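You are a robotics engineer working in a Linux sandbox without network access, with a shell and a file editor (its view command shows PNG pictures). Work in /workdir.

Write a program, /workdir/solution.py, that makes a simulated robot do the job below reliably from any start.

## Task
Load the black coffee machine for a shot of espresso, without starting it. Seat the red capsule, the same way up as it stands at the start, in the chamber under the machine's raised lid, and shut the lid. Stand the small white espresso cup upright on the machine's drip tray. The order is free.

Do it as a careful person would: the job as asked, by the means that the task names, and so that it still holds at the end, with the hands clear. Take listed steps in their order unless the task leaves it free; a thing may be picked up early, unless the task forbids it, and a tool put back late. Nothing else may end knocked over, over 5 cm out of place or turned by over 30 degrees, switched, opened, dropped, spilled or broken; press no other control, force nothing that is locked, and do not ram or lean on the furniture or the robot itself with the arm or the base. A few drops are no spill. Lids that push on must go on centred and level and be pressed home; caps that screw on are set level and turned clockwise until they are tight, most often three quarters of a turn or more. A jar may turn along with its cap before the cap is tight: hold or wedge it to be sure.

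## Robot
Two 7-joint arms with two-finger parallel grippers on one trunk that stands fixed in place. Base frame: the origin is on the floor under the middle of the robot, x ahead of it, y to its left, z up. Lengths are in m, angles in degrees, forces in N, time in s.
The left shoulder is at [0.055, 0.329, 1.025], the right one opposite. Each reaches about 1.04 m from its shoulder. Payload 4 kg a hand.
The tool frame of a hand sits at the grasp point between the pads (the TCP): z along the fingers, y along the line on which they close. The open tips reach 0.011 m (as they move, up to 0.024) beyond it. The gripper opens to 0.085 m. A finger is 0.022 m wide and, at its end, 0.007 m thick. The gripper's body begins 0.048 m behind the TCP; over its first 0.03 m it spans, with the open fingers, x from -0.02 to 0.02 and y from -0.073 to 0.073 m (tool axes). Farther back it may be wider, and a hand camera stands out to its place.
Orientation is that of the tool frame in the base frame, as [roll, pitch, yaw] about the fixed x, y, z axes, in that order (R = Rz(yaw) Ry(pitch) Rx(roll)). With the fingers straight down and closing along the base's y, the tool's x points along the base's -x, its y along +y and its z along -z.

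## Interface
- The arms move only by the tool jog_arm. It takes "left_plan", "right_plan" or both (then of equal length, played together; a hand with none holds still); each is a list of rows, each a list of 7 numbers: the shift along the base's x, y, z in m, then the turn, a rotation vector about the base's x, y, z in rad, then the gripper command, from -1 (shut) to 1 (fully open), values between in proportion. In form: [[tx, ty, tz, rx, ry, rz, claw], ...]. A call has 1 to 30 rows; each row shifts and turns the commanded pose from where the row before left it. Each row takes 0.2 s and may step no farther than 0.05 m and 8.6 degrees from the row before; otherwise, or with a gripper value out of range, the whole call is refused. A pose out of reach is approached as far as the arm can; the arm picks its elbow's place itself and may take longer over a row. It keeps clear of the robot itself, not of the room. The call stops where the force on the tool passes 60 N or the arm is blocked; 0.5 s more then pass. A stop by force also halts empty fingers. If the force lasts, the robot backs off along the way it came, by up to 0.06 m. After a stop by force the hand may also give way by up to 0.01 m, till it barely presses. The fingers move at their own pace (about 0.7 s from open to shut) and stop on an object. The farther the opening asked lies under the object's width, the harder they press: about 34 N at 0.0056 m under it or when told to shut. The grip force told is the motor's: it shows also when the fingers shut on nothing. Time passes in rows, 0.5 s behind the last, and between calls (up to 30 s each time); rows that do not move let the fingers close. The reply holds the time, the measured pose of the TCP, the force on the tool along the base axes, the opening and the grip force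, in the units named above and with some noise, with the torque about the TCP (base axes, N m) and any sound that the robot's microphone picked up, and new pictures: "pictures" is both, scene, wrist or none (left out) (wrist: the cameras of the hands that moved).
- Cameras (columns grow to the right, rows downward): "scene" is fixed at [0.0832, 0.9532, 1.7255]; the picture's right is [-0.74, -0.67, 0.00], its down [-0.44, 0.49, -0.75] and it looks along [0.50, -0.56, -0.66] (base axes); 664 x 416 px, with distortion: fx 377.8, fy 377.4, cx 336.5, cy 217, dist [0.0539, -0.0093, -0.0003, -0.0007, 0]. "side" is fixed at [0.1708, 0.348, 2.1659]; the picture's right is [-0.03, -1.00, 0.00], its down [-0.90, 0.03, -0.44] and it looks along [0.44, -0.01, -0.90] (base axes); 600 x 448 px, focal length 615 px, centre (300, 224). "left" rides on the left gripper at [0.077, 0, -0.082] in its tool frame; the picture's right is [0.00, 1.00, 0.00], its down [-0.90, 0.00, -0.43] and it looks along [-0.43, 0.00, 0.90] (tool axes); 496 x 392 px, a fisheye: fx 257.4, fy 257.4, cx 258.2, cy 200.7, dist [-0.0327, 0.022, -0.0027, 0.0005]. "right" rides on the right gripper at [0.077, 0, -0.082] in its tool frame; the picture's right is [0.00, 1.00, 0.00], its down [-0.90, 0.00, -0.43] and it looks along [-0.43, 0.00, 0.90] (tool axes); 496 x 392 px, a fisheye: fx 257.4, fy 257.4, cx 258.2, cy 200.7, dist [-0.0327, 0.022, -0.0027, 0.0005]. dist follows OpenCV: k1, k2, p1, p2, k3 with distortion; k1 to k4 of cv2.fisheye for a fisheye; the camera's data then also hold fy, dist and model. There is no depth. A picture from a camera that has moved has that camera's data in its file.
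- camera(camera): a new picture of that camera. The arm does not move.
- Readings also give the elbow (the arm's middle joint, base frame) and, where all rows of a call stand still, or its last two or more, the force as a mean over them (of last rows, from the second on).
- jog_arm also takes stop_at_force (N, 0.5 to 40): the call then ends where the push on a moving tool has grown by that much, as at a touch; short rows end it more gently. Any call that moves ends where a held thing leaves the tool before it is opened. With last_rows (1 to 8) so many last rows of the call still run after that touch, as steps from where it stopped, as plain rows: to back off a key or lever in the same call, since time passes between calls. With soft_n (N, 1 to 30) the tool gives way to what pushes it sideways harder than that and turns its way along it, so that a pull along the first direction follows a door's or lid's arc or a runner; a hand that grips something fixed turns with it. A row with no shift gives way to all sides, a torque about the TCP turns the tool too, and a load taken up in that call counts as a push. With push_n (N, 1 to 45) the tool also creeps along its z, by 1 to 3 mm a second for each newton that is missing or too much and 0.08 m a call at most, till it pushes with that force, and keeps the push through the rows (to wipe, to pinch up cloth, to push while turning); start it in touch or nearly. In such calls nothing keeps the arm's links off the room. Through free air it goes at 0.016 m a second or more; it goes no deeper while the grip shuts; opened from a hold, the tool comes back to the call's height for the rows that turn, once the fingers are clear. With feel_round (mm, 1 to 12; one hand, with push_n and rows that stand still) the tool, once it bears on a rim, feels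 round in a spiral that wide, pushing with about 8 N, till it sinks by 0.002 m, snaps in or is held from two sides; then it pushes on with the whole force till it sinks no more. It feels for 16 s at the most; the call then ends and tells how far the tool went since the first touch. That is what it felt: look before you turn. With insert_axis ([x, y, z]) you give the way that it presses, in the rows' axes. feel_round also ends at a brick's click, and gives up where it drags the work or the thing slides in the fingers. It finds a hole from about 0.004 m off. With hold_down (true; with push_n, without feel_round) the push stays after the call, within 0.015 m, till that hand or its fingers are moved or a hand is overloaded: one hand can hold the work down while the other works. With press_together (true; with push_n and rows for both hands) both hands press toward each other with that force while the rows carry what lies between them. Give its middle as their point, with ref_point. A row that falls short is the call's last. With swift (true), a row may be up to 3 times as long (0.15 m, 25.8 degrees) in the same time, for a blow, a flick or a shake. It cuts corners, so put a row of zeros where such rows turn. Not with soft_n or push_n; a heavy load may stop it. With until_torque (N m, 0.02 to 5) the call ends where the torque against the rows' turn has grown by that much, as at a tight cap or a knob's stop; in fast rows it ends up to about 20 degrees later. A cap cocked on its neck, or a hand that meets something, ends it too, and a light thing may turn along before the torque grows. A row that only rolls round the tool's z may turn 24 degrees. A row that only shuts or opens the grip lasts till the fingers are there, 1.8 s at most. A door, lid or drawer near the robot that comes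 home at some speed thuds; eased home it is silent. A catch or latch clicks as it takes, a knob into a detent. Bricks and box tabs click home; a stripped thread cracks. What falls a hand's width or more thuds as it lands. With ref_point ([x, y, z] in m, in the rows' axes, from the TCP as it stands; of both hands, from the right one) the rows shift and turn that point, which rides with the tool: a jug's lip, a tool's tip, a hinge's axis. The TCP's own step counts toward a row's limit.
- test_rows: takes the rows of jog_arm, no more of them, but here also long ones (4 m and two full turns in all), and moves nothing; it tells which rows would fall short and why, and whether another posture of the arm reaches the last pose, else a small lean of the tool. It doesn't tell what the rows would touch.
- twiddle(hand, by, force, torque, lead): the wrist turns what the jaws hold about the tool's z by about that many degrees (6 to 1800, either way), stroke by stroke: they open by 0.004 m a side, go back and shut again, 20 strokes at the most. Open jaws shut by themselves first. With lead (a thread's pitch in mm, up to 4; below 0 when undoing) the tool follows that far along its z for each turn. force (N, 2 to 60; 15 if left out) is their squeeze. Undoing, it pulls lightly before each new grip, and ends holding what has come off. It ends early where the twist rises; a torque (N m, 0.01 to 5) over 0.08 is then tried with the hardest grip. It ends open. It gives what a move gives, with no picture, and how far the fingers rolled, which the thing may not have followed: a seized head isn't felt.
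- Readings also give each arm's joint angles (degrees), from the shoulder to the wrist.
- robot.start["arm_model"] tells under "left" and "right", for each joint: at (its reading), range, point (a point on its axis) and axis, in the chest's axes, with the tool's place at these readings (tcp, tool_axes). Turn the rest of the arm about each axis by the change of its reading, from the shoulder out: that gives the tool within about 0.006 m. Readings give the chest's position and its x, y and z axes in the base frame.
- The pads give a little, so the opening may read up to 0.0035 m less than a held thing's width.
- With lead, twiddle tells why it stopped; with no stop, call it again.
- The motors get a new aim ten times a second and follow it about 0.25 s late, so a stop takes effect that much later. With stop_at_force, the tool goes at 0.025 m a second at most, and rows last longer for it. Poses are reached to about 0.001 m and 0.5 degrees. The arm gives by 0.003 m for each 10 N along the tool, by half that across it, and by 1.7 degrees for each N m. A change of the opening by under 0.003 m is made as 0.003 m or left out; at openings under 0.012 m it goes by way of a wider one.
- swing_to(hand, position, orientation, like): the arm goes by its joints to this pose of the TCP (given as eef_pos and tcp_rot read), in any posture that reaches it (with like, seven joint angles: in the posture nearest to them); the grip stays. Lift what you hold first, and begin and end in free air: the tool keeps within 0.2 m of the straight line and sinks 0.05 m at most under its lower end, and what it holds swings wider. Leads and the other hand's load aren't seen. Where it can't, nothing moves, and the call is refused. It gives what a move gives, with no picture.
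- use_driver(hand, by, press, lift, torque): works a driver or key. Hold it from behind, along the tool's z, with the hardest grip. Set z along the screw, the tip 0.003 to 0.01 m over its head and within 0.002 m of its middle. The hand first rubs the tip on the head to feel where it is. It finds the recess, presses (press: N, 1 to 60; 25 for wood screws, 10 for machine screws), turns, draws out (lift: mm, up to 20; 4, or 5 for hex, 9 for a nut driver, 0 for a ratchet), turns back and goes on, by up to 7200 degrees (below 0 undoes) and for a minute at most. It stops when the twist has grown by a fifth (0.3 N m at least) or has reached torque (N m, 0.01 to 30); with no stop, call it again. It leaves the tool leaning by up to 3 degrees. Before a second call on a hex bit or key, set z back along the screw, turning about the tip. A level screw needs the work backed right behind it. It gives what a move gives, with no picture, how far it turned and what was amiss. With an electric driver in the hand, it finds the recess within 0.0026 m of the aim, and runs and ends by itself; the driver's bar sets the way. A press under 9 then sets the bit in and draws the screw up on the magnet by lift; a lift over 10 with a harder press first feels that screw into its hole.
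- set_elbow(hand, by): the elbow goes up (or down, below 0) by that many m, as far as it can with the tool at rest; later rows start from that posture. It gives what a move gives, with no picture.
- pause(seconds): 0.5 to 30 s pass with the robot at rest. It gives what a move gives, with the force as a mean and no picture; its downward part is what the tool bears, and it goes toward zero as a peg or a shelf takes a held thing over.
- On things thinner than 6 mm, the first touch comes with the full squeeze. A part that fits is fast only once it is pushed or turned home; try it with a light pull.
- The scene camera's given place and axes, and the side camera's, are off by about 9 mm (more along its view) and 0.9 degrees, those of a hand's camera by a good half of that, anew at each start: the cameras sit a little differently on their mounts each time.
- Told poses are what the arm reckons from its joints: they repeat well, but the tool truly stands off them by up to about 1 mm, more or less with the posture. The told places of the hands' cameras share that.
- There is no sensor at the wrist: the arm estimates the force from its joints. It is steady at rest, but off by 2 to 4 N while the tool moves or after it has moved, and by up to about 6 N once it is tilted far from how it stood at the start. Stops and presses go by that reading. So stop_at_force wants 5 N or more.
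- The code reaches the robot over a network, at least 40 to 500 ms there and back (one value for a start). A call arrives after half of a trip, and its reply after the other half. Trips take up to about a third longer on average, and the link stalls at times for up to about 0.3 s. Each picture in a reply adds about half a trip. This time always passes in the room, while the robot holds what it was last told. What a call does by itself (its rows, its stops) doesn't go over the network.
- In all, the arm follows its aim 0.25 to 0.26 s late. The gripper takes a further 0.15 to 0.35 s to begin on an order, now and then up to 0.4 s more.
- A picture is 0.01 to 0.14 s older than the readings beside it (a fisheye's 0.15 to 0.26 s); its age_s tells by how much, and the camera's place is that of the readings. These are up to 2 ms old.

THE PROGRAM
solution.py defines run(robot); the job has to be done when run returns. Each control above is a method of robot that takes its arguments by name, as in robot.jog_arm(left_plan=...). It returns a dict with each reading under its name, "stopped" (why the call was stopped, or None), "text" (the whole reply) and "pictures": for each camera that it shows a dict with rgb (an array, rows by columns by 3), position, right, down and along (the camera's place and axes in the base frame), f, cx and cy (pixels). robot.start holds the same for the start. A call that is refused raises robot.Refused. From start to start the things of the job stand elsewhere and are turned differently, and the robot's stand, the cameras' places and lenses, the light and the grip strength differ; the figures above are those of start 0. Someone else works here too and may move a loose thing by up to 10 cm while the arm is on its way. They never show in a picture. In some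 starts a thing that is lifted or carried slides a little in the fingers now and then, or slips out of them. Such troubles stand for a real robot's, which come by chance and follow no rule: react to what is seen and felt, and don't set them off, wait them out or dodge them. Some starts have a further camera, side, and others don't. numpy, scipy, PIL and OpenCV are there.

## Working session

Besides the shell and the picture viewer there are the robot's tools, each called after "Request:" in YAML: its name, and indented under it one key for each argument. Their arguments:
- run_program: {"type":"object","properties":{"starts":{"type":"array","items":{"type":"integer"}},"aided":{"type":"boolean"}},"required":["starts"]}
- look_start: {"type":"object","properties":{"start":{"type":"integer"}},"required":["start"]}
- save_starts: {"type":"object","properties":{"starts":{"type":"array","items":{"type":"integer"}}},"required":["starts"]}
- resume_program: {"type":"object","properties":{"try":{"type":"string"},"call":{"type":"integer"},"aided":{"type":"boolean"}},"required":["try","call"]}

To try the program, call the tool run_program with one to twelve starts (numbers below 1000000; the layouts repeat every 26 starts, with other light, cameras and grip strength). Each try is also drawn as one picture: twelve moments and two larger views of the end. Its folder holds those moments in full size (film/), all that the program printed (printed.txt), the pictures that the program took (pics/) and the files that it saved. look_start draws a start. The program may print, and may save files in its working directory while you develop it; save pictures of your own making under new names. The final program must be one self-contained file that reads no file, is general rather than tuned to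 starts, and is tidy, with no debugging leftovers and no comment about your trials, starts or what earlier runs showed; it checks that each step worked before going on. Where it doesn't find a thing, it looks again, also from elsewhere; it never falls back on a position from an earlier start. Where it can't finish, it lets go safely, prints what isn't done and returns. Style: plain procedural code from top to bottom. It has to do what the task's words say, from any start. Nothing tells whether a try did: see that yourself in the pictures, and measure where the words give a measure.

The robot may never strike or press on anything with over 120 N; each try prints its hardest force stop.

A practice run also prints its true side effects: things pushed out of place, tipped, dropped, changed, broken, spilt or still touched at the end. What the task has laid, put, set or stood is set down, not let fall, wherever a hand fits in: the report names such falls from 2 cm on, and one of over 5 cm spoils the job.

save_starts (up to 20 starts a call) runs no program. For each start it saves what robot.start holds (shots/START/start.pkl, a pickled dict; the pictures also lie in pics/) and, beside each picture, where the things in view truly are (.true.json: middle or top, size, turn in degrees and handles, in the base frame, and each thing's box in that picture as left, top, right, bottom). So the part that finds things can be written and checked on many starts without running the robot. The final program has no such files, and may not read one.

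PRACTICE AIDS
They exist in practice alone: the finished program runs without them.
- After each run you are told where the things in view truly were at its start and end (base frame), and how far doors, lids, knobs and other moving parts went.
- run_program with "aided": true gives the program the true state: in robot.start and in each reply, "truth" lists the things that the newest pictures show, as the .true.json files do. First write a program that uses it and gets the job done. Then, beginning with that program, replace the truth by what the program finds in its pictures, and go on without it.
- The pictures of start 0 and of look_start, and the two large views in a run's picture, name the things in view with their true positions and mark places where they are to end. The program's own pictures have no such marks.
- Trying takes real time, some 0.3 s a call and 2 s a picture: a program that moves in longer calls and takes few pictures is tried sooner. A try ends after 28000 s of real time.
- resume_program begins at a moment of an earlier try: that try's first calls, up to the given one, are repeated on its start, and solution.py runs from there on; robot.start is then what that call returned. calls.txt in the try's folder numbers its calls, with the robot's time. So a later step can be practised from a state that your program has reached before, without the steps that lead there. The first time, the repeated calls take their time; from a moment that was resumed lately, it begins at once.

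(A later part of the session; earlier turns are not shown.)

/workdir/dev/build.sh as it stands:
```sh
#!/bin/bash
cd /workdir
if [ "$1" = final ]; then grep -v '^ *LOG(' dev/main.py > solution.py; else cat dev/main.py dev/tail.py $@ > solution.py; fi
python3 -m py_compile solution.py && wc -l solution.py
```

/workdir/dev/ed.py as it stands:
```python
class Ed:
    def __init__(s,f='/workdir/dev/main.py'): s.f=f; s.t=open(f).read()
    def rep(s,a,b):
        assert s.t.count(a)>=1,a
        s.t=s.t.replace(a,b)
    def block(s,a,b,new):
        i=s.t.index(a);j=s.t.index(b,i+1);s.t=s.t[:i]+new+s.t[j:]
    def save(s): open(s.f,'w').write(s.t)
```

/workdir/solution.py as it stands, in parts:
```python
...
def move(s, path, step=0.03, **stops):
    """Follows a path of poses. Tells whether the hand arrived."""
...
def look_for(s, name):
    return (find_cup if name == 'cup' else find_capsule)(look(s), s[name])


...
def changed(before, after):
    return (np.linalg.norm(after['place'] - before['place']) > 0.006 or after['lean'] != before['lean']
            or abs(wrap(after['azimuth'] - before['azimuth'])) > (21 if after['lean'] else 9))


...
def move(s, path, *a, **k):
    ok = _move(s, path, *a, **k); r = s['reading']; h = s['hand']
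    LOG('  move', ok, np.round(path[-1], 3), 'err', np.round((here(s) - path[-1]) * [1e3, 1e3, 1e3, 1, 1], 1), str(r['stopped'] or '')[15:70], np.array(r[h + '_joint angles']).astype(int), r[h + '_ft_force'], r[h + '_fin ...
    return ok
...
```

View /workdir/dev/z.png

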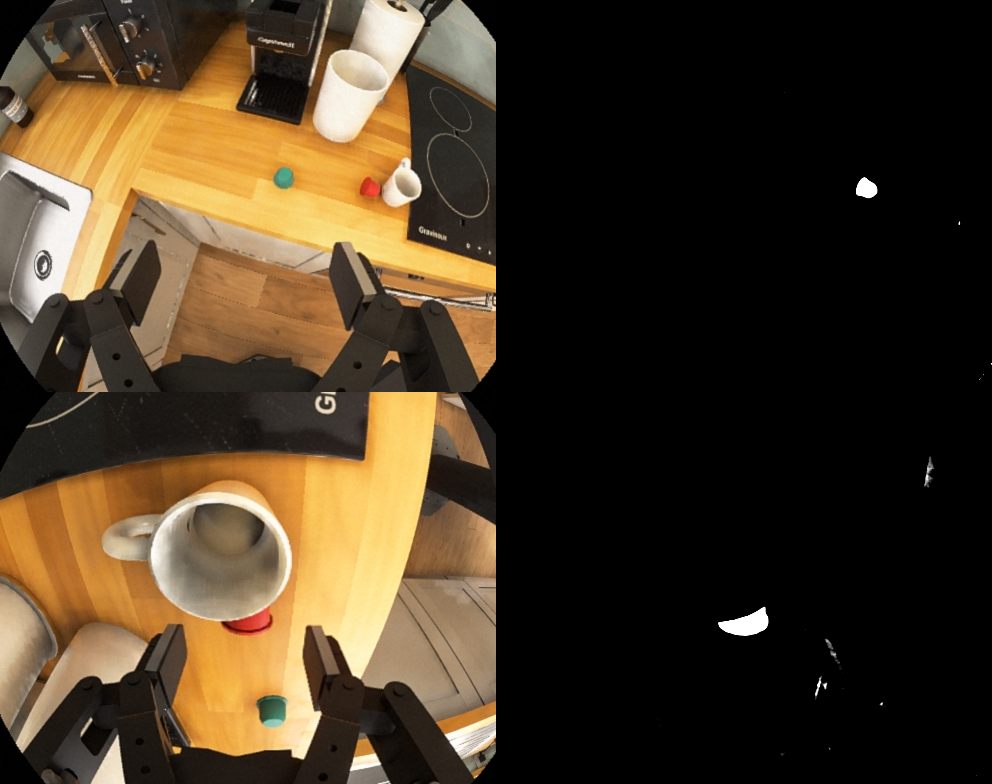

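```bash
cd /workdir/dev; PYTHONPATH=. python3 - <<'EOF'
from ed import Ed
e=Ed()
e.rep('''        if not move(s, job['way']):
            s['failed'].append(job['grasp'])
            return None
        s[name] = look_for(s, name)
        if s[name] is None:
            return None
        if changed(before, s[name]):
            continue
''','''        seen = move(s, job['way']) and look_for(s, name)
        if not seen:
            s['failed'].append(job['grasp'])
            return None
        s[name] = seen
        if changed(before, seen):
            continue
''')
e.save()
EOF
cd /workdir; bash dev/build.sh final; grep -n 'LOG\|pickle\|open(' solution.py; grep -n '#' solution.py | grep -v -- '-----'; python3 - <<'EOF'
import ast,re
src=open('/workdir/solution.py').read(); t=ast.parse(src)
names=[n.name for n in t.body if isinstance(n,ast.FunctionDef)]+[x.id for n in t.body if isinstance(n,ast.Assign) for tg in n.targets for x in ast.walk(tg) if isinstance(x,ast.Name)]
print('unused:',[n for n in names if len(re.findall(r'\b'+n+r'\b',src))<2])
for f in [n for n in ast.walk(t) if isinstance(n,ast.FunctionDef)]:
    st={x.id for x in ast.walk(f) if isinstance(x,ast.Name) and isinstance(x.ctx,ast.Store)}|{a.arg for a in f.args.args}
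    ld={x.id for x in ast.walk(f) if isinstance(x,ast.Name) and isinstance(x.ctx,ast.Load)}
    if st-ld-{'_'}: print(f.name,'unused local',st-ld-{'_'})
    if st&set(names): print(f.name,'shadows',st&set(names))
EOF
```

```text
1036 solution.py
19:# Round things: radius at the foot, radius at the top, height.
25:# Boxes that the hand keeps out of: x from, x to, y from, y to, z from, z to.
27:    [-0.061, 0.05, -0.064, 0.064, 0.80, 0.936],  # drip tray
28:    [-0.036, 0.05, -0.048, 0.048, 1.07, 1.139],  # brewing head
29:    [-0.018, 0.00, -0.009, 0.009, 1.05, 1.070],  # spout
30:    [0.000, 0.06, -0.042, 0.042, 1.20, 1.260],   # raised lid
31:    [0.046, 0.35, -0.300, 0.064, 0.80, 1.200],   # body and the back of the counter
32:    [-0.080, 0.35, 0.190, 0.700, 0.80, 1.240],   # microwave
33:    [0.015, 0.35, -0.220, 0.900, 1.34, 2.000],   # wall cupboard
34:    [-0.900, 0.35, -1.500, 1.000, 0.80, 0.922],  # counter
38:# Finger openings: to reach round a thing and to hold it. The tapered capsule is held only lightly.
1031:    seated = seated or load_capsule(s)  # The cup may have been in the way.
1033:    stood = place_cup(s)  # A last look, with the hand drawn back.
unused: ['run']
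find_neighbours shadows {'posts'}
```

Request:
run_program:
  starts: [208,209,210,211,212,213,214,215,216,217,218,219]

```text
start 208: the program ran to its end; ended at 125 s after 66 calls; force stops 0; side effects: none; picture: runs/029_start208/film.png
truly, at the start (base frame, m): coffee capsule middle [0.572, 0.519, 0.933], turned 177.0 degrees; capsule chamber top [0.821, 0.43, 1.11], turned 0.0 degrees; capsule lid middle [0.857, 0.43, 1.195], turned to 62.0 degrees (shut 0.0, open 80.0); espresso cup middle [0.661, 0.16, 0.949], turned -39.0 degrees; coffee machine drip tray top [0.812, 0.43, 0.936], turned 0.0 degrees; hob four zone key middle [0.624, -0.305, 0.926], slid to -0.0 (shut 0.0, open 0.002); hob three zone key middle [0.624, -0.265, 0.926], slid to -0.0 (shut 0.0, open 0.002); hob two zone key middle [0.624, -0.225, 0.926], slid to -0.0 (shut 0.0, open 0.002); hob one zone key middle [0.624, -0.185, 0.926], slid to -0.0 (shut 0.0, open 0.002); oven temperature dial middle [0.564, -0.325, 0.82], turned to 0.0 degrees (shut 0.0, open 260.0); hob plus key middle [0.624, -0.125, 0.926], slid to -0.0 (shut 0.0, open 0.002); hob minus key middle [0.624, -0.085, 0.926], slid to -0.0 (shut 0.0, open 0.002); tap spout middle [0.279, 1.067, 1.192], turned to 0.0 degrees (shut 0.0, open 60.0); hob power key middle [0.624, -0.045, 0.926], slid to -0.0 (shut 0.0, open 0.002)
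truly, at the end (base frame, m): coffee capsule middle [0.818, 0.428, 1.123], turned 171.0 degrees; capsule chamber top [0.821, 0.43, 1.11], turned 0.0 degrees; capsule lid middle [0.827, 0.43, 1.147], turned to -0.0 degrees (shut 0.0, open 80.0); espresso cup middle [0.82, 0.416, 0.965], turned -45.0 degrees; coffee machine drip tray top [0.812, 0.43, 0.936], turned 0.0 degrees; hob four zone key middle [0.624, -0.305, 0.926], slid to -0.0 (shut 0.0, open 0.002); hob three zone key middle [0.624, -0.265, 0.926], slid to -0.0 (shut 0.0, open 0.002); coffee capsule middle [0.645, 0.37, 0.933], turned 0.0 degrees; hob two zone key middle [0.624, -0.225, 0.926], slid to -0.0 (shut 0.0, open 0.002); hob one zone key middle [0.624, -0.185, 0.926], slid to -0.0 (shut 0.0, open 0.002); oven temperature dial middle [0.564, -0.325, 0.82], turned to 0.0 degrees (shut 0.0, open 260.0); hob plus key middle [0.624, -0.125, 0.926], slid to -0.0 (shut 0.0, open 0.002); hob minus key middle [0.624, -0.085, 0.926], slid to -0.0 (shut 0.0, open 0.002); used capsule pot middle [0.8, 0.295, 0.995], turned 0.0 degrees; hob power key middle [0.624, -0.045, 0.926], slid to -0.0 (shut 0.0, open 0.002); microwave power dial middle [0.76, 0.676, 1.114], turned to 180.0 degrees (shut 0.0, open 180.0)
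truly, parts that move: capsule lid turns from 0 (shut) to 80 (open) degrees: 62 at the start, -0 to 62 on the way, -0 at the end; hob four zone key slides from 0 (shut) to 2 (open) mm: -0 at the start, -0 to -0 on the way, -0 at the end; hob three zone key slides from 0 (shut) to 2 (open) mm: -0 at the start, -0 to -0 on the way, -0 at the end; hob two zone key slides from 0 (shut) to 2 (open) mm: -0 at the start, -0 to -0 on the way, -0 at the end; hob one zone key slides from 0 (shut) to 2 (open) mm: -0 at the start, -0 to -0 on the way, -0 at the end; oven temperature dial turns from 0 (shut) to 260 (open) degrees: 0 at the start, 0 to 0 on the way, 0 at the end; hob plus key slides from 0 (shut) to 2 (open) mm: -0 at the start, -0 to -0 on the way, -0 at the end; hob minus key slides from 0 (shut) to 2 (open) mm: -0 at the start, -0 to -0 on the way, -0 at the end
Done: cup on the tray, capsule seated, lid shut.

start 209: the program ran to its end; ended at 154 s after 68 calls; force stops 0; side effects: none; picture: runs/029_start209/film.png
truly, at the start (base frame, m): coffee capsule middle [0.8, -0.276, 0.933], turned -109.0 degrees; capsule chamber top [0.849, -0.453, 1.11], turned -45.0 degrees; capsule lid middle [0.874, -0.478, 1.195], turned to 62.0 degrees (shut 0.0, open 80.0); espresso cup middle [0.571, -0.556, 0.949], turned -52.0 degrees; coffee machine drip tray top [0.843, -0.447, 0.936], turned -45.0 degrees; coffee capsule middle [0.682, -0.371, 0.933], turned -45.0 degrees; hob power key middle [0.374, -0.65, 0.926], slid to -0.0 (shut 0.0, open 0.002); oven mode dial middle [0.374, -0.565, 0.82], turned to 0.0 degrees (shut 0.0, open 270.0); hob minus key middle [0.346, -0.678, 0.926], slid to -0.0 (shut 0.0, open 0.002); hob plus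 key middle [0.317, -0.706, 0.926], slid to -0.0 (shut 0.0, open 0.002); used capsule pot middle [0.739, -0.534, 0.995], turned -45.0 degrees
truly, at the end (base frame, m): coffee capsule middle [0.848, -0.454, 1.123], turned -124.0 degrees; capsule chamber top [0.849, -0.453, 1.11], turned -45.0 degrees; capsule lid middle [0.853, -0.458, 1.147], turned to -0.0 degrees (shut 0.0, open 80.0); espresso cup middle [0.841, -0.464, 0.965], turned -90.0 degrees; coffee machine drip tray top [0.843, -0.447, 0.936], turned -45.0 degrees; coffee capsule middle [0.682, -0.371, 0.933], turned -45.0 degrees; used capsule pot middle [0.739, -0.534, 0.995], turned -45.0 degrees; microwave power dial middle [0.981, -0.236, 1.114], turned to 180.0 degrees (shut 0.0, open 180.0)
truly, parts that move: capsule lid turns from 0 (shut) to 80 (open) degrees: 62 at the start, -0 to 62 on the way, -0 at the end; hob power key slides from 0 (shut) to 2 (open) mm: -0 at the start, -0 to -0 on the way, -0 at the end; oven mode dial turns from 0 (shut) to 270 (open) degrees: 0 at the start, 0 to 0 on the way, 0 at the end; hob minus key slides from 0 (shut) to 2 (open) mm: -0 at the start, -0 to -0 on the way, -0 at the end; hob plus key slides from 0 (shut) to 2 (open) mm: -0 at the start, -0 to -0 on the way, -0 at the end; microwave power dial turns from 0 (shut) to 180 (open) degrees: 180 at the start, 180 to 180 on the way, 180 at the end; microwave timer dial turns from 0 (shut) to 300 (open) degrees: -0 at the start, -0 to -0 on the way, -0 at the end; microwave door turns from 0 (shut) to 100 (open) degrees: 0 at the start, 0 to 0 on the way, 0 at the end
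Done: cup on the tray, capsule seated, lid shut.

start 210: the program ran to its end; ended at 120 s after 64 calls; force stops 0; side effects: none; picture: runs/029_start210/film.png
truly, at the start (base frame, m): coffee capsule middle [0.664, 0.58, 0.933], turned -114.0 degrees; capsule chamber top [0.821, 0.43, 1.11], turned 0.0 degrees; capsule lid middle [0.857, 0.43, 1.195], turned to 62.0 degrees (shut 0.0, open 80.0); espresso cup middle [0.65, 0.22, 0.949], turned -114.0 degrees; coffee machine drip tray top [0.812, 0.43, 0.936], turned 0.0 degrees; hob four zone key middle [0.624, -0.305, 0.926], slid to -0.0 (shut 0.0, open 0.002); hob three zone key middle [0.624, -0.265, 0.926], slid to -0.0 (shut 0.0, open 0.002); hob two zone key middle [0.624, -0.225, 0.926], slid to -0.0 (shut 0.0, open 0.002); hob one zone key middle [0.624, -0.185, 0.926], slid to -0.0 (shut 0.0, open 0.002); oven temperature dial middle [0.564, -0.325, 0.82], turned to 0.0 degrees (shut 0.0, open 260.0); hob plus key middle [0.624, -0.125, 0.926], slid to -0.0 (shut 0.0, open 0.002); hob minus key middle [0.624, -0.085, 0.926], slid to -0.0 (shut 0.0, open 0.002); tap spout middle [0.279, 1.067, 1.192], turned to 0.0 degrees (shut 0.0, open 60.0); hob power key middle [0.624, -0.045, 0.926], slid to -0.0 (shut 0.0, open 0.002)
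truly, at the end (base frame, m): coffee capsule middle [0.821, 0.43, 1.123], turned -121.0 degrees; capsule chamber top [0.821, 0.43, 1.11], turned 0.0 degrees; capsule lid middle [0.827, 0.43, 1.147], turned to -0.0 degrees (shut 0.0, open 80.0); espresso cup middle [0.792, 0.421, 0.965], turned -148.0 degrees; coffee machine drip tray top [0.812, 0.43, 0.936], turned 0.0 degrees; hob four zone key middle [0.624, -0.305, 0.926], slid to -0.0 (shut 0.0, open 0.002); hob three zone key middle [0.624, -0.265, 0.926], slid to -0.0 (shut 0.0, open 0.002); coffee capsule middle [0.645, 0.37, 0.933], turned 0.0 degrees; hob two zone key middle [0.624, -0.225, 0.926], slid to -0.0 (shut 0.0, open 0.002); hob one zone key middle [0.624, -0.185, 0.926], slid to -0.0 (shut 0.0, open 0.002); oven temperature dial middle [0.564, -0.325, 0.82], turned to 0.0 degrees (shut 0.0, open 260.0); hob plus key middle [0.624, -0.125, 0.926], slid to -0.0 (shut 0.0, open 0.002); hob minus key middle [0.624, -0.085, 0.926], slid to -0.0 (shut 0.0, open 0.002); used capsule pot middle [0.8, 0.295, 0.995], turned 0.0 degrees; hob power key middle [0.624, -0.045, 0.926], slid to -0.0 (shut 0.0, open 0.002); microwave power dial middle [0.76, 0.676, 1.114], turned to 180.0 degrees (shut 0.0, open 180.0)
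truly, parts that move: capsule lid turns from 0 (shut) to 80 (open) degrees: 62 at the start, -0 to 62 on the way, -0 at the end; hob four zone key slides from 0 (shut) to 2 (open) mm: -0 at the start, -0 to -0 on the way, -0 at the end; hob three zone key slides from 0 (shut) to 2 (open) mm: -0 at the start, -0 to -0 on the way, -0 at the end; hob two zone key slides from 0 (shut) to 2 (open) mm: -0 at the start, -0 to -0 on the way, -0 at the end; hob one zone key slides from 0 (shut) to 2 (open) mm: -0 at the start, -0 to -0 on the way, -0 at the end; oven temperature dial turns from 0 (shut) to 260 (open) degrees: 0 at the start, 0 to 0 on the way, 0 at the end; hob plus key slides from 0 (shut) to 2 (open) mm: -0 at the start, -0 to -0 on the way, -0 at the end; hob minus key slides from 0 (shut) to 2 (open) mm: -0 at the start, -0 to -0 on the way, -0 at the end
Done: cup on the tray, capsule seated, lid shut.

start 211: the program ran to its end; ended at 129 s after 67 calls; force stops 0; side effects: none; picture: runs/029_start211/film.png
truly, at the start (base frame, m): coffee capsule middle [0.665, 0.53, 0.933], turned 61.0 degrees; capsule chamber top [0.821, 0.43, 1.11], turned 0.0 degrees; capsule lid middle [0.857, 0.43, 1.195], turned to 62.0 degrees (shut 0.0, open 80.0); espresso cup middle [0.614, 0.179, 0.949], turned 158.0 degrees; coffee machine drip tray top [0.812, 0.43, 0.936], turned 0.0 degrees; hob four zone key middle [0.624, -0.305, 0.926], slid to -0.0 (shut 0.0, open 0.002); hob three zone key middle [0.624, -0.265, 0.926], slid to -0.0 (shut 0.0, open 0.002); hob two zone key middle [0.624, -0.225, 0.926], slid to -0.0 (shut 0.0, open 0.002); hob one zone key middle [0.624, -0.185, 0.926], slid to -0.0 (shut 0.0, open 0.002);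 oven temperature dial middle [0.564, -0.325, 0.82], turned to 0.0 degrees (shut 0.0, open 260.0); hob plus key middle [0.624, -0.125, 0.926], slid to -0.0 (shut 0.0, open 0.002); hob minus key middle [0.624, -0.085, 0.926], slid to -0.0 (shut 0.0, open 0.002); tap spout middle [0.279, 1.067, 1.192], turned to 0.0 degrees (shut 0.0, open 60.0); hob power key middle [0.624, -0.045, 0.926], slid to -0.0 (shut 0.0, open 0.002)
truly, at the end (base frame, m): coffee capsule middle [0.821, 0.43, 1.123], turned 54.0 degrees; capsule chamber top [0.821, 0.43, 1.11], turned 0.0 degrees; capsule lid middle [0.827, 0.43, 1.147], turned to -0.0 degrees (shut 0.0, open 80.0); espresso cup middle [0.789, 0.433, 0.965], turned 170.0 degrees; coffee machine drip tray top [0.812, 0.43, 0.936], turned 0.0 degrees; hob four zone key middle [0.624, -0.305, 0.926], slid to -0.0 (shut 0.0, open 0.002); hob three zone key middle [0.624, -0.265, 0.926], slid to -0.0 (shut 0.0, open 0.002); coffee capsule middle [0.645, 0.37, 0.933], turned 0.0 degrees; hob two zone key middle [0.624, -0.225, 0.926], slid to -0.0 (shut 0.0, open 0.002); hob one zone key middle [0.624, -0.185, 0.926], slid to -0.0 (shut 0.0, open 0.002); oven temperature dial middle [0.564, -0.325, 0.82], turned to 0.0 degrees (shut 0.0, open 260.0); hob plus key middle [0.624, -0.125, 0.926], slid to -0.0 (shut 0.0, open 0.002); hob minus key middle [0.624, -0.085, 0.926], slid to -0.0 (shut 0.0, open 0.002); used capsule pot middle [0.8, 0.295, 0.995], turned 0.0 degrees; hob power key middle [0.624, -0.045, 0.926], slid to -0.0 (shut 0.0, open 0.002); microwave power dial middle [0.76, 0.676, 1.114], turned to 180.0 degrees (shut 0.0, open 180.0)
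truly, parts that move: capsule lid turns from 0 (shut) to 80 (open) degrees: 62 at the start, -0 to 62 on the way, -0 at the end; hob four zone key slides from 0 (shut) to 2 (open) mm: -0 at the start, -0 to -0 on the way, -0 at the end; hob three zone key slides from 0 (shut) to 2 (open) mm: -0 at the start, -0 to -0 on the way, -0 at the end; hob two zone key slides from 0 (shut) to 2 (open) mm: -0 at the start, -0 to -0 on the way, -0 at the end; hob one zone key slides from 0 (shut) to 2 (open) mm: -0 at the start, -0 to -0 on the way, -0 at the end; oven temperature dial turns from 0 (shut) to 260 (open) degrees: 0 at the start, 0 to 0 on the way, 0 at the end; hob plus key slides from 0 (shut) to 2 (open) mm: -0 at the start, -0 to -0 on the way, -0 at the end; hob minus key slides from 0 (shut) to 2 (open) mm: -0 at the start, -0 to -0 on the way, -0 at the end
Done: cup on the tray, capsule seated, lid shut.

start 212: the program ran to its end; ended at 141 s after 74 calls; force stops 0; side effects: none; picture: runs/029_start212/film.png
truly, at the start (base frame, m): coffee capsule middle [0.568, 0.402, 0.933], turned -13.0 degrees; capsule chamber top [0.821, 0.33, 1.11], turned 0.0 degrees; capsule lid middle [0.857, 0.33, 1.195], turned to 62.0 degrees (shut 0.0, open 80.0); espresso cup middle [0.603, 0.156, 0.949], turned -28.0 degrees; coffee machine drip tray top [0.812, 0.33, 0.936], turned 0.0 degrees; hob two zone key middle [0.624, -0.325, 0.926], slid to -0.0 (shut 0.0, open 0.002); hob three zone key middle [0.624, -0.365, 0.926], slid to -0.0 (shut 0.0, open 0.002); hob one zone key middle [0.624, -0.285, 0.926], slid to -0.0 (shut 0.0, open 0.002); hob four zone key middle [0.624, -0.405, 0.926], slid to -0.0 (shut 0.0, open 0.002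); hob plus key middle [0.624, -0.225, 0.926], slid to -0.0 (shut 0.0, open 0.002); coffee capsule middle [0.645, 0.27, 0.933], turned 0.0 degrees; hob minus key middle [0.624, -0.185, 0.926], slid to -0.0 (shut 0.0, open 0.002); oven temperature dial middle [0.564, -0.425, 0.82], turned to 0.0 degrees (shut 0.0, open 260.0); hob power key middle [0.624, -0.145, 0.926], slid to -0.0 (shut 0.0, open 0.002); oven mode dial middle [0.564, -0.085, 0.82], turned to 0.0 degrees (shut 0.0, open 270.0)
truly, at the end (base frame, m): coffee capsule middle [0.82, 0.329, 1.123], turned -5.0 degrees; capsule chamber top [0.821, 0.33, 1.11], turned 0.0 degrees; capsule lid middle [0.827, 0.33, 1.147], turned to -0.0 degrees (shut 0.0, open 80.0); espresso cup middle [0.819, 0.317, 0.965], turned -45.0 degrees; coffee machine drip tray top [0.812, 0.33, 0.936], turned 0.0 degrees; hob two zone key middle [0.624, -0.325, 0.926], slid to -0.0 (shut 0.0, open 0.002); hob three zone key middle [0.624, -0.365, 0.926], slid to -0.0 (shut 0.0, open 0.002); hob one zone key middle [0.624, -0.285, 0.926], slid to -0.0 (shut 0.0, open 0.002); hob four zone key middle [0.624, -0.405, 0.926], slid to -0.0 (shut 0.0, open 0.002); coffee capsule middle [0.645, 0.27, 0.933], turned 0.0 degrees; hob plus key middle [0.624, -0.225, 0.926], slid to -0.0 (shut 0.0, open 0.002); hob minus key middle [0.624, -0.185, 0.926], slid to -0.0 (shut 0.0, open 0.002); oven temperature dial middle [0.564, -0.425, 0.82], turned to 0.0 degrees (shut 0.0, open 260.0); hob power key middle [0.624, -0.145, 0.926], slid to -0.0 (shut 0.0, open 0.002); used capsule pot middle [0.8, 0.195, 0.995], turned 0.0 degrees; microwave power dial middle [0.76, 0.576, 1.114], turned to 180.0 degrees (shut 0.0, open 180.0)
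truly, parts that move: capsule lid turns from 0 (shut) to 80 (open) degrees: 62 at the start, -0 to 62 on the way, -0 at the end; hob two zone key slides from 0 (shut) to 2 (open) mm: -0 at the start, -0 to -0 on the way, -0 at the end; hob three zone key slides from 0 (shut) to 2 (open) mm: -0 at the start, -0 to -0 on the way, -0 at the end; hob one zone key slides from 0 (shut) to 2 (open) mm: -0 at the start, -0 to -0 on the way, -0 at the end; hob four zone key slides from 0 (shut) to 2 (open) mm: -0 at the start, -0 to -0 on the way, -0 at the end; hob plus key slides from 0 (shut) to 2 (open) mm: -0 at the start, -0 to -0 on the way, -0 at the end; hob minus key slides from 0 (shut) to 2 (open) mm: -0 at the start, -0 to -0 on the way, -0 at the end; oven temperature dial turns from 0 (shut) to 260 (open) degrees: 0 at the start, 0 to 0 on the way, 0 at the end
The cup is not in the hand; looking for it again.
Done: cup on the tray, capsule seated, lid shut.

start 213: the program ran to its end; ended at 181 s after 81 calls; force stops 0; side effects: none; picture: runs/029_start213/film.png
truly, at the start (base frame, m): coffee capsule middle [0.704, -0.105, 0.933], turned -105.0 degrees; capsule chamber top [0.849, -0.312, 1.11], turned -45.0 degrees; capsule lid middle [0.874, -0.337, 1.195], turned to 62.0 degrees (shut 0.0, open 80.0); espresso cup middle [0.549, -0.331, 0.949], turned 21.0 degrees; coffee machine drip tray top [0.843, -0.305, 0.936], turned -45.0 degrees; hob power key middle [0.374, -0.508, 0.926], slid to -0.0 (shut 0.0, open 0.002); hob minus key middle [0.346, -0.537, 0.926], slid to -0.0 (shut 0.0, open 0.002); hob plus key middle [0.317, -0.565, 0.926], slid to -0.0 (shut 0.0, open 0.002); oven mode dial middle [0.374, -0.423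, 0.82], turned to 0.0 degrees (shut 0.0, open 270.0); hob one zone key middle [0.275, -0.607, 0.926], slid to -0.0 (shut 0.0, open 0.002); coffee capsule middle [0.682, -0.23, 0.933], turned -45.0 degrees; hob two zone key middle [0.247, -0.636, 0.926], slid to -0.0 (shut 0.0, open 0.002); used capsule pot middle [0.739, -0.392, 0.995], turned -45.0 degrees; hob three zone key middle [0.218, -0.664, 0.926], slid to -0.0 (shut 0.0, open 0.002); hob four zone key middle [0.19, -0.692, 0.926], slid to -0.0 (shut 0.0, open 0.002)
truly, at the end (base frame, m): coffee capsule middle [0.849, -0.313, 1.123], turned -124.0 degrees; capsule chamber top [0.849, -0.312, 1.11], turned -45.0 degrees; capsule lid middle [0.853, -0.316, 1.147], turned to -0.0 degrees (shut 0.0, open 80.0); espresso cup middle [0.858, -0.302, 0.965], turned 0.0 degrees; coffee machine drip tray top [0.843, -0.305, 0.936], turned -45.0 degrees; coffee capsule middle [0.682, -0.23, 0.933], turned -45.0 degrees; used capsule pot middle [0.739, -0.392, 0.995], turned -45.0 degrees; microwave power dial middle [0.981, -0.095, 1.114], turned to 180.0 degrees (shut 0.0, open 180.0)
truly, parts that move: capsule lid turns from 0 (shut) to 80 (open) degrees: 62 at the start, -0 to 62 on the way, -0 at the end; hob power key slides from 0 (shut) to 2 (open) mm: -0 at the start, -0 to -0 on the way, -0 at the end; hob minus key slides from 0 (shut) to 2 (open) mm: -0 at the start, -0 to -0 on the way, -0 at the end; hob plus key slides from 0 (shut) to 2 (open) mm: -0 at the start, -0 to -0 on the way, -0 at the end; oven mode dial turns from 0 (shut) to 270 (open) degrees: 0 at the start, 0 to 0 on the way, 0 at the end; hob one zone key slides from 0 (shut) to 2 (open) mm: -0 at the start, -0 to -0 on the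 way, -0 at the end; hob two zone key slides from 0 (shut) to 2 (open) mm: -0 at the start, -0 to -0 on the way, -0 at the end; hob three zone key slides from 0 (shut) to 2 (open) mm: -0 at the start, -0 to -0 on the way, -0 at the end
The cup is not in the hand; looking for it again.
Done: cup on the tray, capsule seated, lid shut.

start 214: the program ran to its end; ended at 212 s after 106 calls; force stops 0; side effects: none; picture: runs/029_start214/film.png
truly, at the start (base frame, m): coffee capsule middle [0.703, 0.474, 0.933], turned -95.0 degrees; capsule chamber top [0.821, 0.38, 1.11], turned 0.0 degrees; capsule lid middle [0.857, 0.38, 1.195], turned to 62.0 degrees (shut 0.0, open 80.0); espresso cup middle [0.612, 0.144, 0.949], turned -159.0 degrees; coffee machine drip tray top [0.812, 0.38, 0.936], turned 0.0 degrees; hob four zone key middle [0.624, -0.355, 0.926], slid to -0.0 (shut 0.0, open 0.002); hob three zone key middle [0.624, -0.315, 0.926], slid to -0.0 (shut 0.0, open 0.002); hob two zone key middle [0.624, -0.275, 0.926], slid to -0.0 (shut 0.0, open 0.002); coffee capsule middle [0.645, 0.32, 0.933], turned 0.0 degrees; hob one zone key middle [0.624, -0.235, 0.926], slid to -0.0 (shut 0.0, open 0.002); hob plus key middle [0.624, -0.175, 0.926], slid to -0.0 (shut 0.0, open 0.002); oven temperature dial middle [0.564, -0.375, 0.82], turned to 0.0 degrees (shut 0.0, open 260.0); hob minus key middle [0.624, -0.135, 0.926], slid to -0.0 (shut 0.0, open 0.002); hob power key middle [0.624, -0.095, 0.926], slid to -0.0 (shut 0.0, open 0.002)
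truly, at the end (base frame, m): coffee capsule middle [0.819, 0.379, 1.123], turned -35.0 degrees; capsule chamber top [0.821, 0.38, 1.11], turned 0.0 degrees; capsule lid middle [0.827, 0.38, 1.147], turned to -0.0 degrees (shut 0.0, open 80.0); espresso cup middle [0.793, 0.368, 0.965], turned -154.0 degrees; coffee machine drip tray top [0.812, 0.38, 0.936], turned 0.0 degrees; hob four zone key middle [0.624, -0.355, 0.926], slid to -0.0 (shut 0.0, open 0.002); hob three zone key middle [0.624, -0.315, 0.926], slid to -0.0 (shut 0.0, open 0.002); hob two zone key middle [0.624, -0.275, 0.926], slid to -0.0 (shut 0.0, open 0.002); coffee capsule middle [0.645, 0.32, 0.933], turned 0.0 degrees; hob one zone key middle [0.624, -0.235, 0.926], slid to -0.0 (shut 0.0, open 0.002); hob plus key middle [0.624, -0.175, 0.926], slid to -0.0 (shut 0.0, open 0.002); oven temperature dial middle [0.564, -0.375, 0.82], turned to 0.0 degrees (shut 0.0, open 260.0); hob minus key middle [0.624, -0.135, 0.926], slid to -0.0 (shut 0.0, open 0.002); hob power key middle [0.624, -0.095, 0.926], slid to -0.0 (shut 0.0, open 0.002); used capsule pot middle [0.8, 0.245, 0.995], turned 0.0 degrees; microwave power dial middle [0.76, 0.626, 1.114], turned to 180.0 degrees (shut 0.0, open 180.0)
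truly, parts that move: capsule lid turns from 0 (shut) to 80 (open) degrees: 62 at the start, -0 to 62 on the way, -0 at the end; hob four zone key slides from 0 (shut) to 2 (open) mm: -0 at the start, -0 to -0 on the way, -0 at the end; hob three zone key slides from 0 (shut) to 2 (open) mm: -0 at the start, -0 to -0 on the way, -0 at the end; hob two zone key slides from 0 (shut) to 2 (open) mm: -0 at the start, -0 to -0 on the way, -0 at the end; hob one zone key slides from 0 (shut) to 2 (open) mm: -0 at the start, -0 to -0 on the way, -0 at the end; hob plus key slides from 0 (shut) to 2 (open) mm: -0 at the start, -0 to -0 on the way, -0 at the end; oven temperature dial turns from 0 (shut) to 260 (open) degrees: 0 at the start, 0 to 0 on the way, 0 at the end; hob minus key slides from 0 (shut) to 2 (open) mm: -0 at the start, -0 to -0 on the way, -0 at the end
The capsule is not in the hand; looking for it again.
The capsule is not in the hand; looking for it again.
Done: cup on the tray, capsule seated, lid shut.

start 215: the program ran to its end; ended at 153 s after 76 calls; force stops 0; side effects: none; picture: runs/029_start215/film.png
truly, at the start (base frame, m): coffee capsule middle [0.587, 0.555, 0.933], turned -133.0 degrees; capsule chamber top [0.821, 0.43, 1.11], turned 0.0 degrees; capsule lid middle [0.857, 0.43, 1.195], turned to 62.0 degrees (shut 0.0, open 80.0); espresso cup middle [0.646, 0.287, 0.949], turned 1.0 degrees; coffee machine drip tray top [0.812, 0.43, 0.936], turned 0.0 degrees; hob four zone key middle [0.624, -0.305, 0.926], slid to -0.0 (shut 0.0, open 0.002); hob three zone key middle [0.624, -0.265, 0.926], slid to -0.0 (shut 0.0, open 0.002); hob two zone key middle [0.624, -0.225, 0.926], slid to -0.0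 (shut 0.0, open 0.002); hob one zone key middle [0.624, -0.185, 0.926], slid to -0.0 (shut 0.0, open 0.002); oven temperature dial middle [0.564, -0.325, 0.82], turned to 0.0 degrees (shut 0.0, open 260.0); hob plus key middle [0.624, -0.125, 0.926], slid to -0.0 (shut 0.0, open 0.002); hob minus key middle [0.624, -0.085, 0.926], slid to -0.0 (shut 0.0, open 0.002); tap spout middle [0.279, 1.067, 1.192], turned to 0.0 degrees (shut 0.0, open 60.0); hob power key middle [0.624, -0.045, 0.926], slid to -0.0 (shut 0.0, open 0.002)
truly, at the end (base frame, m): coffee capsule middle [0.823, 0.429, 1.123], turned -135.0 degrees; capsule chamber top [0.821, 0.43, 1.11], turned 0.0 degrees; capsule lid middle [0.827, 0.43, 1.147], turned to -0.0 degrees (shut 0.0, open 80.0); espresso cup middle [0.818, 0.441, 0.965], turned 45.0 degrees; coffee machine drip tray top [0.812, 0.43, 0.936], turned 0.0 degrees; hob four zone key middle [0.624, -0.305, 0.926], slid to -0.0 (shut 0.0, open 0.002); hob three zone key middle [0.624, -0.265, 0.926], slid to -0.0 (shut 0.0, open 0.002); coffee capsule middle [0.645, 0.37, 0.933], turned 0.0 degrees; hob two zone key middle [0.624, -0.225, 0.926], slid to -0.0 (shut 0.0, open 0.002); hob one zone key middle [0.624, -0.185, 0.926], slid to -0.0 (shut 0.0, open 0.002); oven temperature dial middle [0.564, -0.325, 0.82], turned to 0.0 degrees (shut 0.0, open 260.0); hob plus key middle [0.624, -0.125, 0.926], slid to -0.0 (shut 0.0, open 0.002); hob minus key middle [0.624, -0.085, 0.926], slid to -0.0 (shut 0.0, open 0.002); used capsule pot middle [0.8, 0.295, 0.995], turned 0.0 degrees; hob power key middle [0.624, -0.045, 0.926], slid to -0.0 (shut 0.0, open 0.002); microwave power dial middle [0.76, 0.676, 1.114], turned to 180.0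 degrees (shut 0.0, open 180.0)
truly, parts that move: capsule lid turns from 0 (shut) to 80 (open) degrees: 62 at the start, -0 to 62 on the way, -0 at the end; hob four zone key slides from 0 (shut) to 2 (open) mm: -0 at the start, -0 to -0 on the way, -0 at the end; hob three zone key slides from 0 (shut) to 2 (open) mm: -0 at the start, -0 to -0 on the way, -0 at the end; hob two zone key slides from 0 (shut) to 2 (open) mm: -0 at the start, -0 to -0 on the way, -0 at the end; hob one zone key slides from 0 (shut) to 2 (open) mm: -0 at the start, -0 to -0 on the way, -0 at the end; oven temperature dial turns from 0 (shut) to 260 (open) degrees: 0 at the start, 0 to 0 on the way, 0 at the end; hob plus key slides from 0 (shut) to 2 (open) mm: -0 at the start, -0 to -0 on the way, -0 at the end; hob minus key slides from 0 (shut) to 2 (open) mm: -0 at the start, -0 to -0 on the way, -0 at the end
The cup is not in the hand; looking for it again.
Done: cup on the tray, capsule seated, lid shut.

start 216: the program ran to its end; ended at 133 s after 69 calls; force stops 0; side effects: none; picture: runs/029_start216/film.png
truly, at the start (base frame, m): coffee capsule middle [0.77, -0.172, 0.933], turned -51.0 degrees; capsule chamber top [0.849, -0.312, 1.11], turned -45.0 degrees; capsule lid middle [0.874, -0.337, 1.195], turned to 62.0 degrees (shut 0.0, open 80.0); espresso cup middle [0.544, -0.36, 0.949], turned 112.0 degrees; coffee machine drip tray top [0.843, -0.305, 0.936], turned -45.0 degrees; hob power key middle [0.374, -0.508, 0.926], slid to -0.0 (shut 0.0, open 0.002); hob minus key middle [0.346, -0.537, 0.926], slid to -0.0 (shut 0.0, open 0.002); hob plus key middle [0.317, -0.565, 0.926], slid to -0.0 (shut 0.0, open 0.002); oven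 mode dial middle [0.374, -0.423, 0.82], turned to 0.0 degrees (shut 0.0, open 270.0); hob one zone key middle [0.275, -0.607, 0.926], slid to -0.0 (shut 0.0, open 0.002); coffee capsule middle [0.682, -0.23, 0.933], turned -45.0 degrees; hob two zone key middle [0.247, -0.636, 0.926], slid to -0.0 (shut 0.0, open 0.002); used capsule pot middle [0.739, -0.392, 0.995], turned -45.0 degrees; hob three zone key middle [0.218, -0.664, 0.926], slid to -0.0 (shut 0.0, open 0.002); hob four zone key middle [0.19, -0.692, 0.926], slid to -0.0 (shut 0.0, open 0.002)
truly, at the end (base frame, m): coffee capsule middle [0.848, -0.312, 1.123], turned -61.0 degrees; capsule chamber top [0.849, -0.312, 1.11], turned -45.0 degrees; capsule lid middle [0.853, -0.316, 1.147], turned to -0.0 degrees (shut 0.0, open 80.0); espresso cup middle [0.838, -0.285, 0.965], turned 108.0 degrees; coffee machine drip tray top [0.843, -0.305, 0.936], turned -45.0 degrees; coffee capsule middle [0.682, -0.23, 0.933], turned -45.0 degrees; used capsule pot middle [0.739, -0.392, 0.995], turned -45.0 degrees; microwave power dial middle [0.981, -0.095, 1.114], turned to 180.0 degrees (shut 0.0, open 180.0)
truly, parts that move: capsule lid turns from 0 (shut) to 80 (open) degrees: 62 at the start, -0 to 62 on the way, -0 at the end; hob power key slides from 0 (shut) to 2 (open) mm: -0 at the start, -0 to -0 on the way, -0 at the end; hob minus key slides from 0 (shut) to 2 (open) mm: -0 at the start, -0 to -0 on the way, -0 at the end; hob plus key slides from 0 (shut) to 2 (open) mm: -0 at the start, -0 to -0 on the way, -0 at the end; oven mode dial turns from 0 (shut) to 270 (open) degrees: 0 at the start, 0 to 0 on the way, 0 at the end; hob one zone key slides from 0 (shut) to 2 (open) mm: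 -0 at the start, -0 to -0 on the way, -0 at the end; hob two zone key slides from 0 (shut) to 2 (open) mm: -0 at the start, -0 to -0 on the way, -0 at the end; hob three zone key slides from 0 (shut) to 2 (open) mm: -0 at the start, -0 to -0 on the way, -0 at the end
Done: cup on the tray, capsule seated, lid shut.

start 217: the program ran to its end; ended at 153 s after 68 calls; force stops 0; side effects: none; picture: runs/029_start217/film.png
truly, at the start (base frame, m): coffee capsule middle [0.625, 0.424, 0.933], turned -72.0 degrees; capsule chamber top [0.821, 0.38, 1.11], turned 0.0 degrees; capsule lid middle [0.857, 0.38, 1.195], turned to 62.0 degrees (shut 0.0, open 80.0); espresso cup middle [0.732, 0.125, 0.949], turned -18.0 degrees; coffee machine drip tray top [0.812, 0.38, 0.936], turned 0.0 degrees; hob four zone key middle [0.624, -0.355, 0.926], slid to -0.0 (shut 0.0, open 0.002); hob three zone key middle [0.624, -0.315, 0.926], slid to -0.0 (shut 0.0, open 0.002); hob two zone key middle [0.624, -0.275, 0.926], slid to -0.0 (shut 0.0, open 0.002); coffee capsule middle [0.645, 0.32, 0.933], turned 0.0 degrees; hob one zone key middle [0.624, -0.235, 0.926], slid to -0.0 (shut 0.0, open 0.002); hob plus key middle [0.624, -0.175, 0.926], slid to -0.0 (shut 0.0, open 0.002); oven temperature dial middle [0.564, -0.375, 0.82], turned to 0.0 degrees (shut 0.0, open 260.0); hob minus key middle [0.624, -0.135, 0.926], slid to -0.0 (shut 0.0, open 0.002); hob power key middle [0.624, -0.095, 0.926], slid to -0.0 (shut 0.0, open 0.002)
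truly, at the end (base frame, m): coffee capsule middle [0.82, 0.382, 1.123], turned -83.0 degrees; capsule chamber top [0.821, 0.38, 1.11], turned 0.0 degrees; capsule lid middle [0.827, 0.38, 1.147], turned to -0.0 degrees (shut 0.0, open 80.0); espresso cup middle [0.82, 0.368, 0.965], turned -47.0 degrees; coffee machine drip tray top [0.812, 0.38, 0.936], turned 0.0 degrees; hob four zone key middle [0.624, -0.355, 0.926], slid to -0.0 (shut 0.0, open 0.002); hob three zone key middle [0.624, -0.315, 0.926], slid to -0.0 (shut 0.0, open 0.002); hob two zone key middle [0.624, -0.275, 0.926], slid to -0.0 (shut 0.0, open 0.002); coffee capsule middle [0.645, 0.32, 0.933], turned 0.0 degrees; hob one zone key middle [0.624, -0.235, 0.926], slid to -0.0 (shut 0.0, open 0.002); hob plus key middle [0.624, -0.175, 0.926], slid to -0.0 (shut 0.0, open 0.002); oven temperature dial middle [0.564, -0.375, 0.82], turned to 0.0 degrees (shut 0.0, open 260.0); hob minus key middle [0.624, -0.135, 0.926], slid to -0.0 (shut 0.0, open 0.002); hob power key middle [0.624, -0.095, 0.926], slid to -0.0 (shut 0.0, open 0.002); used capsule pot middle [0.8, 0.245, 0.995], turned 0.0 degrees; microwave power dial middle [0.76, 0.626, 1.114], turned to 180.0 degrees (shut 0.0, open 180.0)
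truly, parts that move: capsule lid turns from 0 (shut) to 80 (open) degrees: 62 at the start, -0 to 62 on the way, -0 at the end; hob four zone key slides from 0 (shut) to 2 (open) mm: -0 at the start, -0 to -0 on the way, -0 at the end; hob three zone key slides from 0 (shut) to 2 (open) mm: -0 at the start, -0 to -0 on the way, -0 at the end; hob two zone key slides from 0 (shut) to 2 (open) mm: -0 at the start, -0 to -0 on the way, -0 at the end; hob one zone key slides from 0 (shut) to 2 (open) mm: -0 at the start, -0 to -0 on the way, -0 at the end; hob plus key slides from 0 (shut) to 2 (open) mm: -0 at the start, -0 to -0 on the way, -0 at the end; oven temperature dial turns from 0 (shut) to 260 (open) degrees: 0 at the start, 0 to 0 on the way, 0 at the end; hob minus key slides from 0 (shut) to 2 (open) mm: -0 at the start, -0 to -0 on the way, -0 at the end
Done: cup on the tray, capsule seated, lid shut.

start 218: the program ran to its end; ended at 127 s after 66 calls; force stops 0; side effects: none; picture: runs/029_start218/film.png
truly, at the start (base frame, m): coffee capsule middle [0.595, 0.429, 0.933], turned 99.0 degrees; capsule chamber top [0.821, 0.28, 1.11], turned 0.0 degrees; capsule lid middle [0.857, 0.28, 1.195], turned to 62.0 degrees (shut 0.0, open 80.0); espresso cup middle [0.68, 0.325, 0.949], turned 168.0 degrees; coffee machine drip tray top [0.812, 0.28, 0.936], turned 0.0 degrees; tap spout middle [0.279, 0.917, 1.192], turned to 0.0 degrees (shut 0.0, open 60.0); hob one zone key middle [0.624, -0.335, 0.926], slid to -0.0 (shut 0.0, open 0.002); hob two zone key middle [0.624, -0.375, 0.926], slid to -0.0 (shut 0.0, open 0.002); hob plus key middle [0.624, -0.275, 0.926], slid to -0.0 (shut 0.0, open 0.002); hob three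 zone key middle [0.624, -0.415, 0.926], slid to -0.0 (shut 0.0, open 0.002); hob minus key middle [0.624, -0.235, 0.926], slid to -0.0 (shut 0.0, open 0.002); hob four zone key middle [0.624, -0.455, 0.926], slid to -0.0 (shut 0.0, open 0.002); hob power key middle [0.624, -0.195, 0.926], slid to -0.0 (shut 0.0, open 0.002); hot tap middle [0.216, 0.995, 0.993], turned to 0.0 degrees (shut 0.0, open 85.0); oven temperature dial middle [0.564, -0.475, 0.82], turned to 0.0 degrees (shut 0.0, open 260.0); cold tap middle [0.343, 0.995, 0.993], turned to 0.0 degrees (shut 0.0, open 85.0)
truly, at the end (base frame, m): coffee capsule middle [0.821, 0.28, 1.123], turned 85.0 degrees; capsule chamber top [0.821, 0.28, 1.11], turned 0.0 degrees; capsule lid middle [0.827, 0.28, 1.147], turned to -0.0 degrees (shut 0.0, open 80.0); espresso cup middle [0.789, 0.282, 0.965], turned 173.0 degrees; coffee machine drip tray top [0.812, 0.28, 0.936], turned 0.0 degrees; hob one zone key middle [0.624, -0.335, 0.926], slid to -0.0 (shut 0.0, open 0.002); hob two zone key middle [0.624, -0.375, 0.926], slid to -0.0 (shut 0.0, open 0.002); hob plus key middle [0.624, -0.275, 0.926], slid to -0.0 (shut 0.0, open 0.002); hob three zone key middle [0.624, -0.415, 0.926], slid to -0.0 (shut 0.0, open 0.002); coffee capsule middle [0.645, 0.22, 0.933], turned 0.0 degrees; hob minus key middle [0.624, -0.235, 0.926], slid to -0.0 (shut 0.0, open 0.002); hob four zone key middle [0.624, -0.455, 0.926], slid to -0.0 (shut 0.0, open 0.002); hob power key middle [0.624, -0.195, 0.926], slid to -0.0 (shut 0.0, open 0.002); oven temperature dial middle [0.564, -0.475, 0.82], turned to 0.0 degrees (shut 0.0, open 260.0); used capsule pot middle [0.8, 0.145, 0.995], turned 0.0 degrees; oven mode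 dial middle [0.564, -0.135, 0.82], turned to 0.0 degrees (shut 0.0, open 270.0)
truly, parts that move: capsule lid turns from 0 (shut) to 80 (open) degrees: 62 at the start, -0 to 62 on the way, -0 at the end; tap spout turns from 0 (shut) to 60 (open) degrees: 0 at the start, 0 to 0 on the way, 0 at the end; hob one zone key slides from 0 (shut) to 2 (open) mm: -0 at the start, -0 to -0 on the way, -0 at the end; hob two zone key slides from 0 (shut) to 2 (open) mm: -0 at the start, -0 to -0 on the way, -0 at the end; hob plus key slides from 0 (shut) to 2 (open) mm: -0 at the start, -0 to -0 on the way, -0 at the end; hob three zone key slides from 0 (shut) to 2 (open) mm: -0 at the start, -0 to -0 on the way, -0 at the end; hob minus key slides from 0 (shut) to 2 (open) mm: -0 at the start, -0 to -0 on the way, -0 at the end; hob four zone key slides from 0 (shut) to 2 (open) mm: -0 at the start, -0 to -0 on the way, -0 at the end
Done: cup on the tray, capsule seated, lid shut.

start 219: the program ran to its end; ended at 141 s after 67 calls; force stops 0; side effects: none; picture: runs/029_start219/film.png
truly, at the start (base frame, m): coffee capsule middle [0.784, -0.185, 0.933], turned 167.0 degrees; capsule chamber top [0.814, -0.347, 1.11], turned -45.0 degrees; capsule lid middle [0.839, -0.372, 1.195], turned to 62.0 degrees (shut 0.0, open 80.0); espresso cup middle [0.575, -0.385, 0.949], turned -61.0 degrees; coffee machine drip tray top [0.808, -0.341, 0.936], turned -45.0 degrees; hob power key middle [0.339, -0.544, 0.926], slid to -0.0 (shut 0.0, open 0.002); hob minus key middle [0.31, -0.572, 0.926], slid to -0.0 (shut 0.0, open 0.002); oven mode dial middle [0.338, -0.459, 0.82], turned to 0.0 degrees (shut 0.0, open 270.0); coffee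 capsule middle [0.647, -0.265, 0.933], turned -45.0 degrees; hob plus key middle [0.282, -0.6, 0.926], slid to -0.0 (shut 0.0, open 0.002); used capsule pot middle [0.704, -0.428, 0.995], turned -45.0 degrees; hob one zone key middle [0.24, -0.643, 0.926], slid to -0.0 (shut 0.0, open 0.002); hob two zone key middle [0.211, -0.671, 0.926], slid to -0.0 (shut 0.0, open 0.002)
truly, at the end (base frame, m): coffee capsule middle [0.814, -0.347, 1.123], turned 159.0 degrees; capsule chamber top [0.814, -0.347, 1.11], turned -45.0 degrees; capsule lid middle [0.818, -0.351, 1.147], turned to -0.0 degrees (shut 0.0, open 80.0); espresso cup middle [0.807, -0.357, 0.965], turned -87.0 degrees; coffee machine drip tray top [0.807, -0.341, 0.936], turned -45.0 degrees; coffee capsule middle [0.647, -0.265, 0.933], turned -45.0 degrees; used capsule pot middle [0.704, -0.428, 0.995], turned -45.0 degrees; microwave power dial middle [0.945, -0.13, 1.114], turned to 180.0 degrees (shut 0.0, open 180.0)
truly, parts that move: capsule lid turns from 0 (shut) to 80 (open) degrees: 62 at the start, -0 to 62 on the way, -0 at the end; hob power key slides from 0 (shut) to 2 (open) mm: -0 at the start, -0 to -0 on the way, -0 at the end; hob minus key slides from 0 (shut) to 2 (open) mm: -0 at the start, -0 to -0 on the way, -0 at the end; oven mode dial turns from 0 (shut) to 270 (open) degrees: 0 at the start, 0 to 0 on the way, 0 at the end; hob plus key slides from 0 (shut) to 2 (open) mm: -0 at the start, -0 to -0 on the way, -0 at the end; hob one zone key slides from 0 (shut) to 2 (open) mm: -0 at the start, -0 to -0 on the way, -0 at the end; hob two zone key slides from 0 (shut) to 2 (open) mm: -0 at the start, -0 to -0 on the way, -0 at the end; microwave power dial turns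 from 0 (shut) to 180 (open) degrees: 180 at the start, 180 to 180 on the way, 180 at the end
Done: cup on the tray, capsule seated, lid shut.
```

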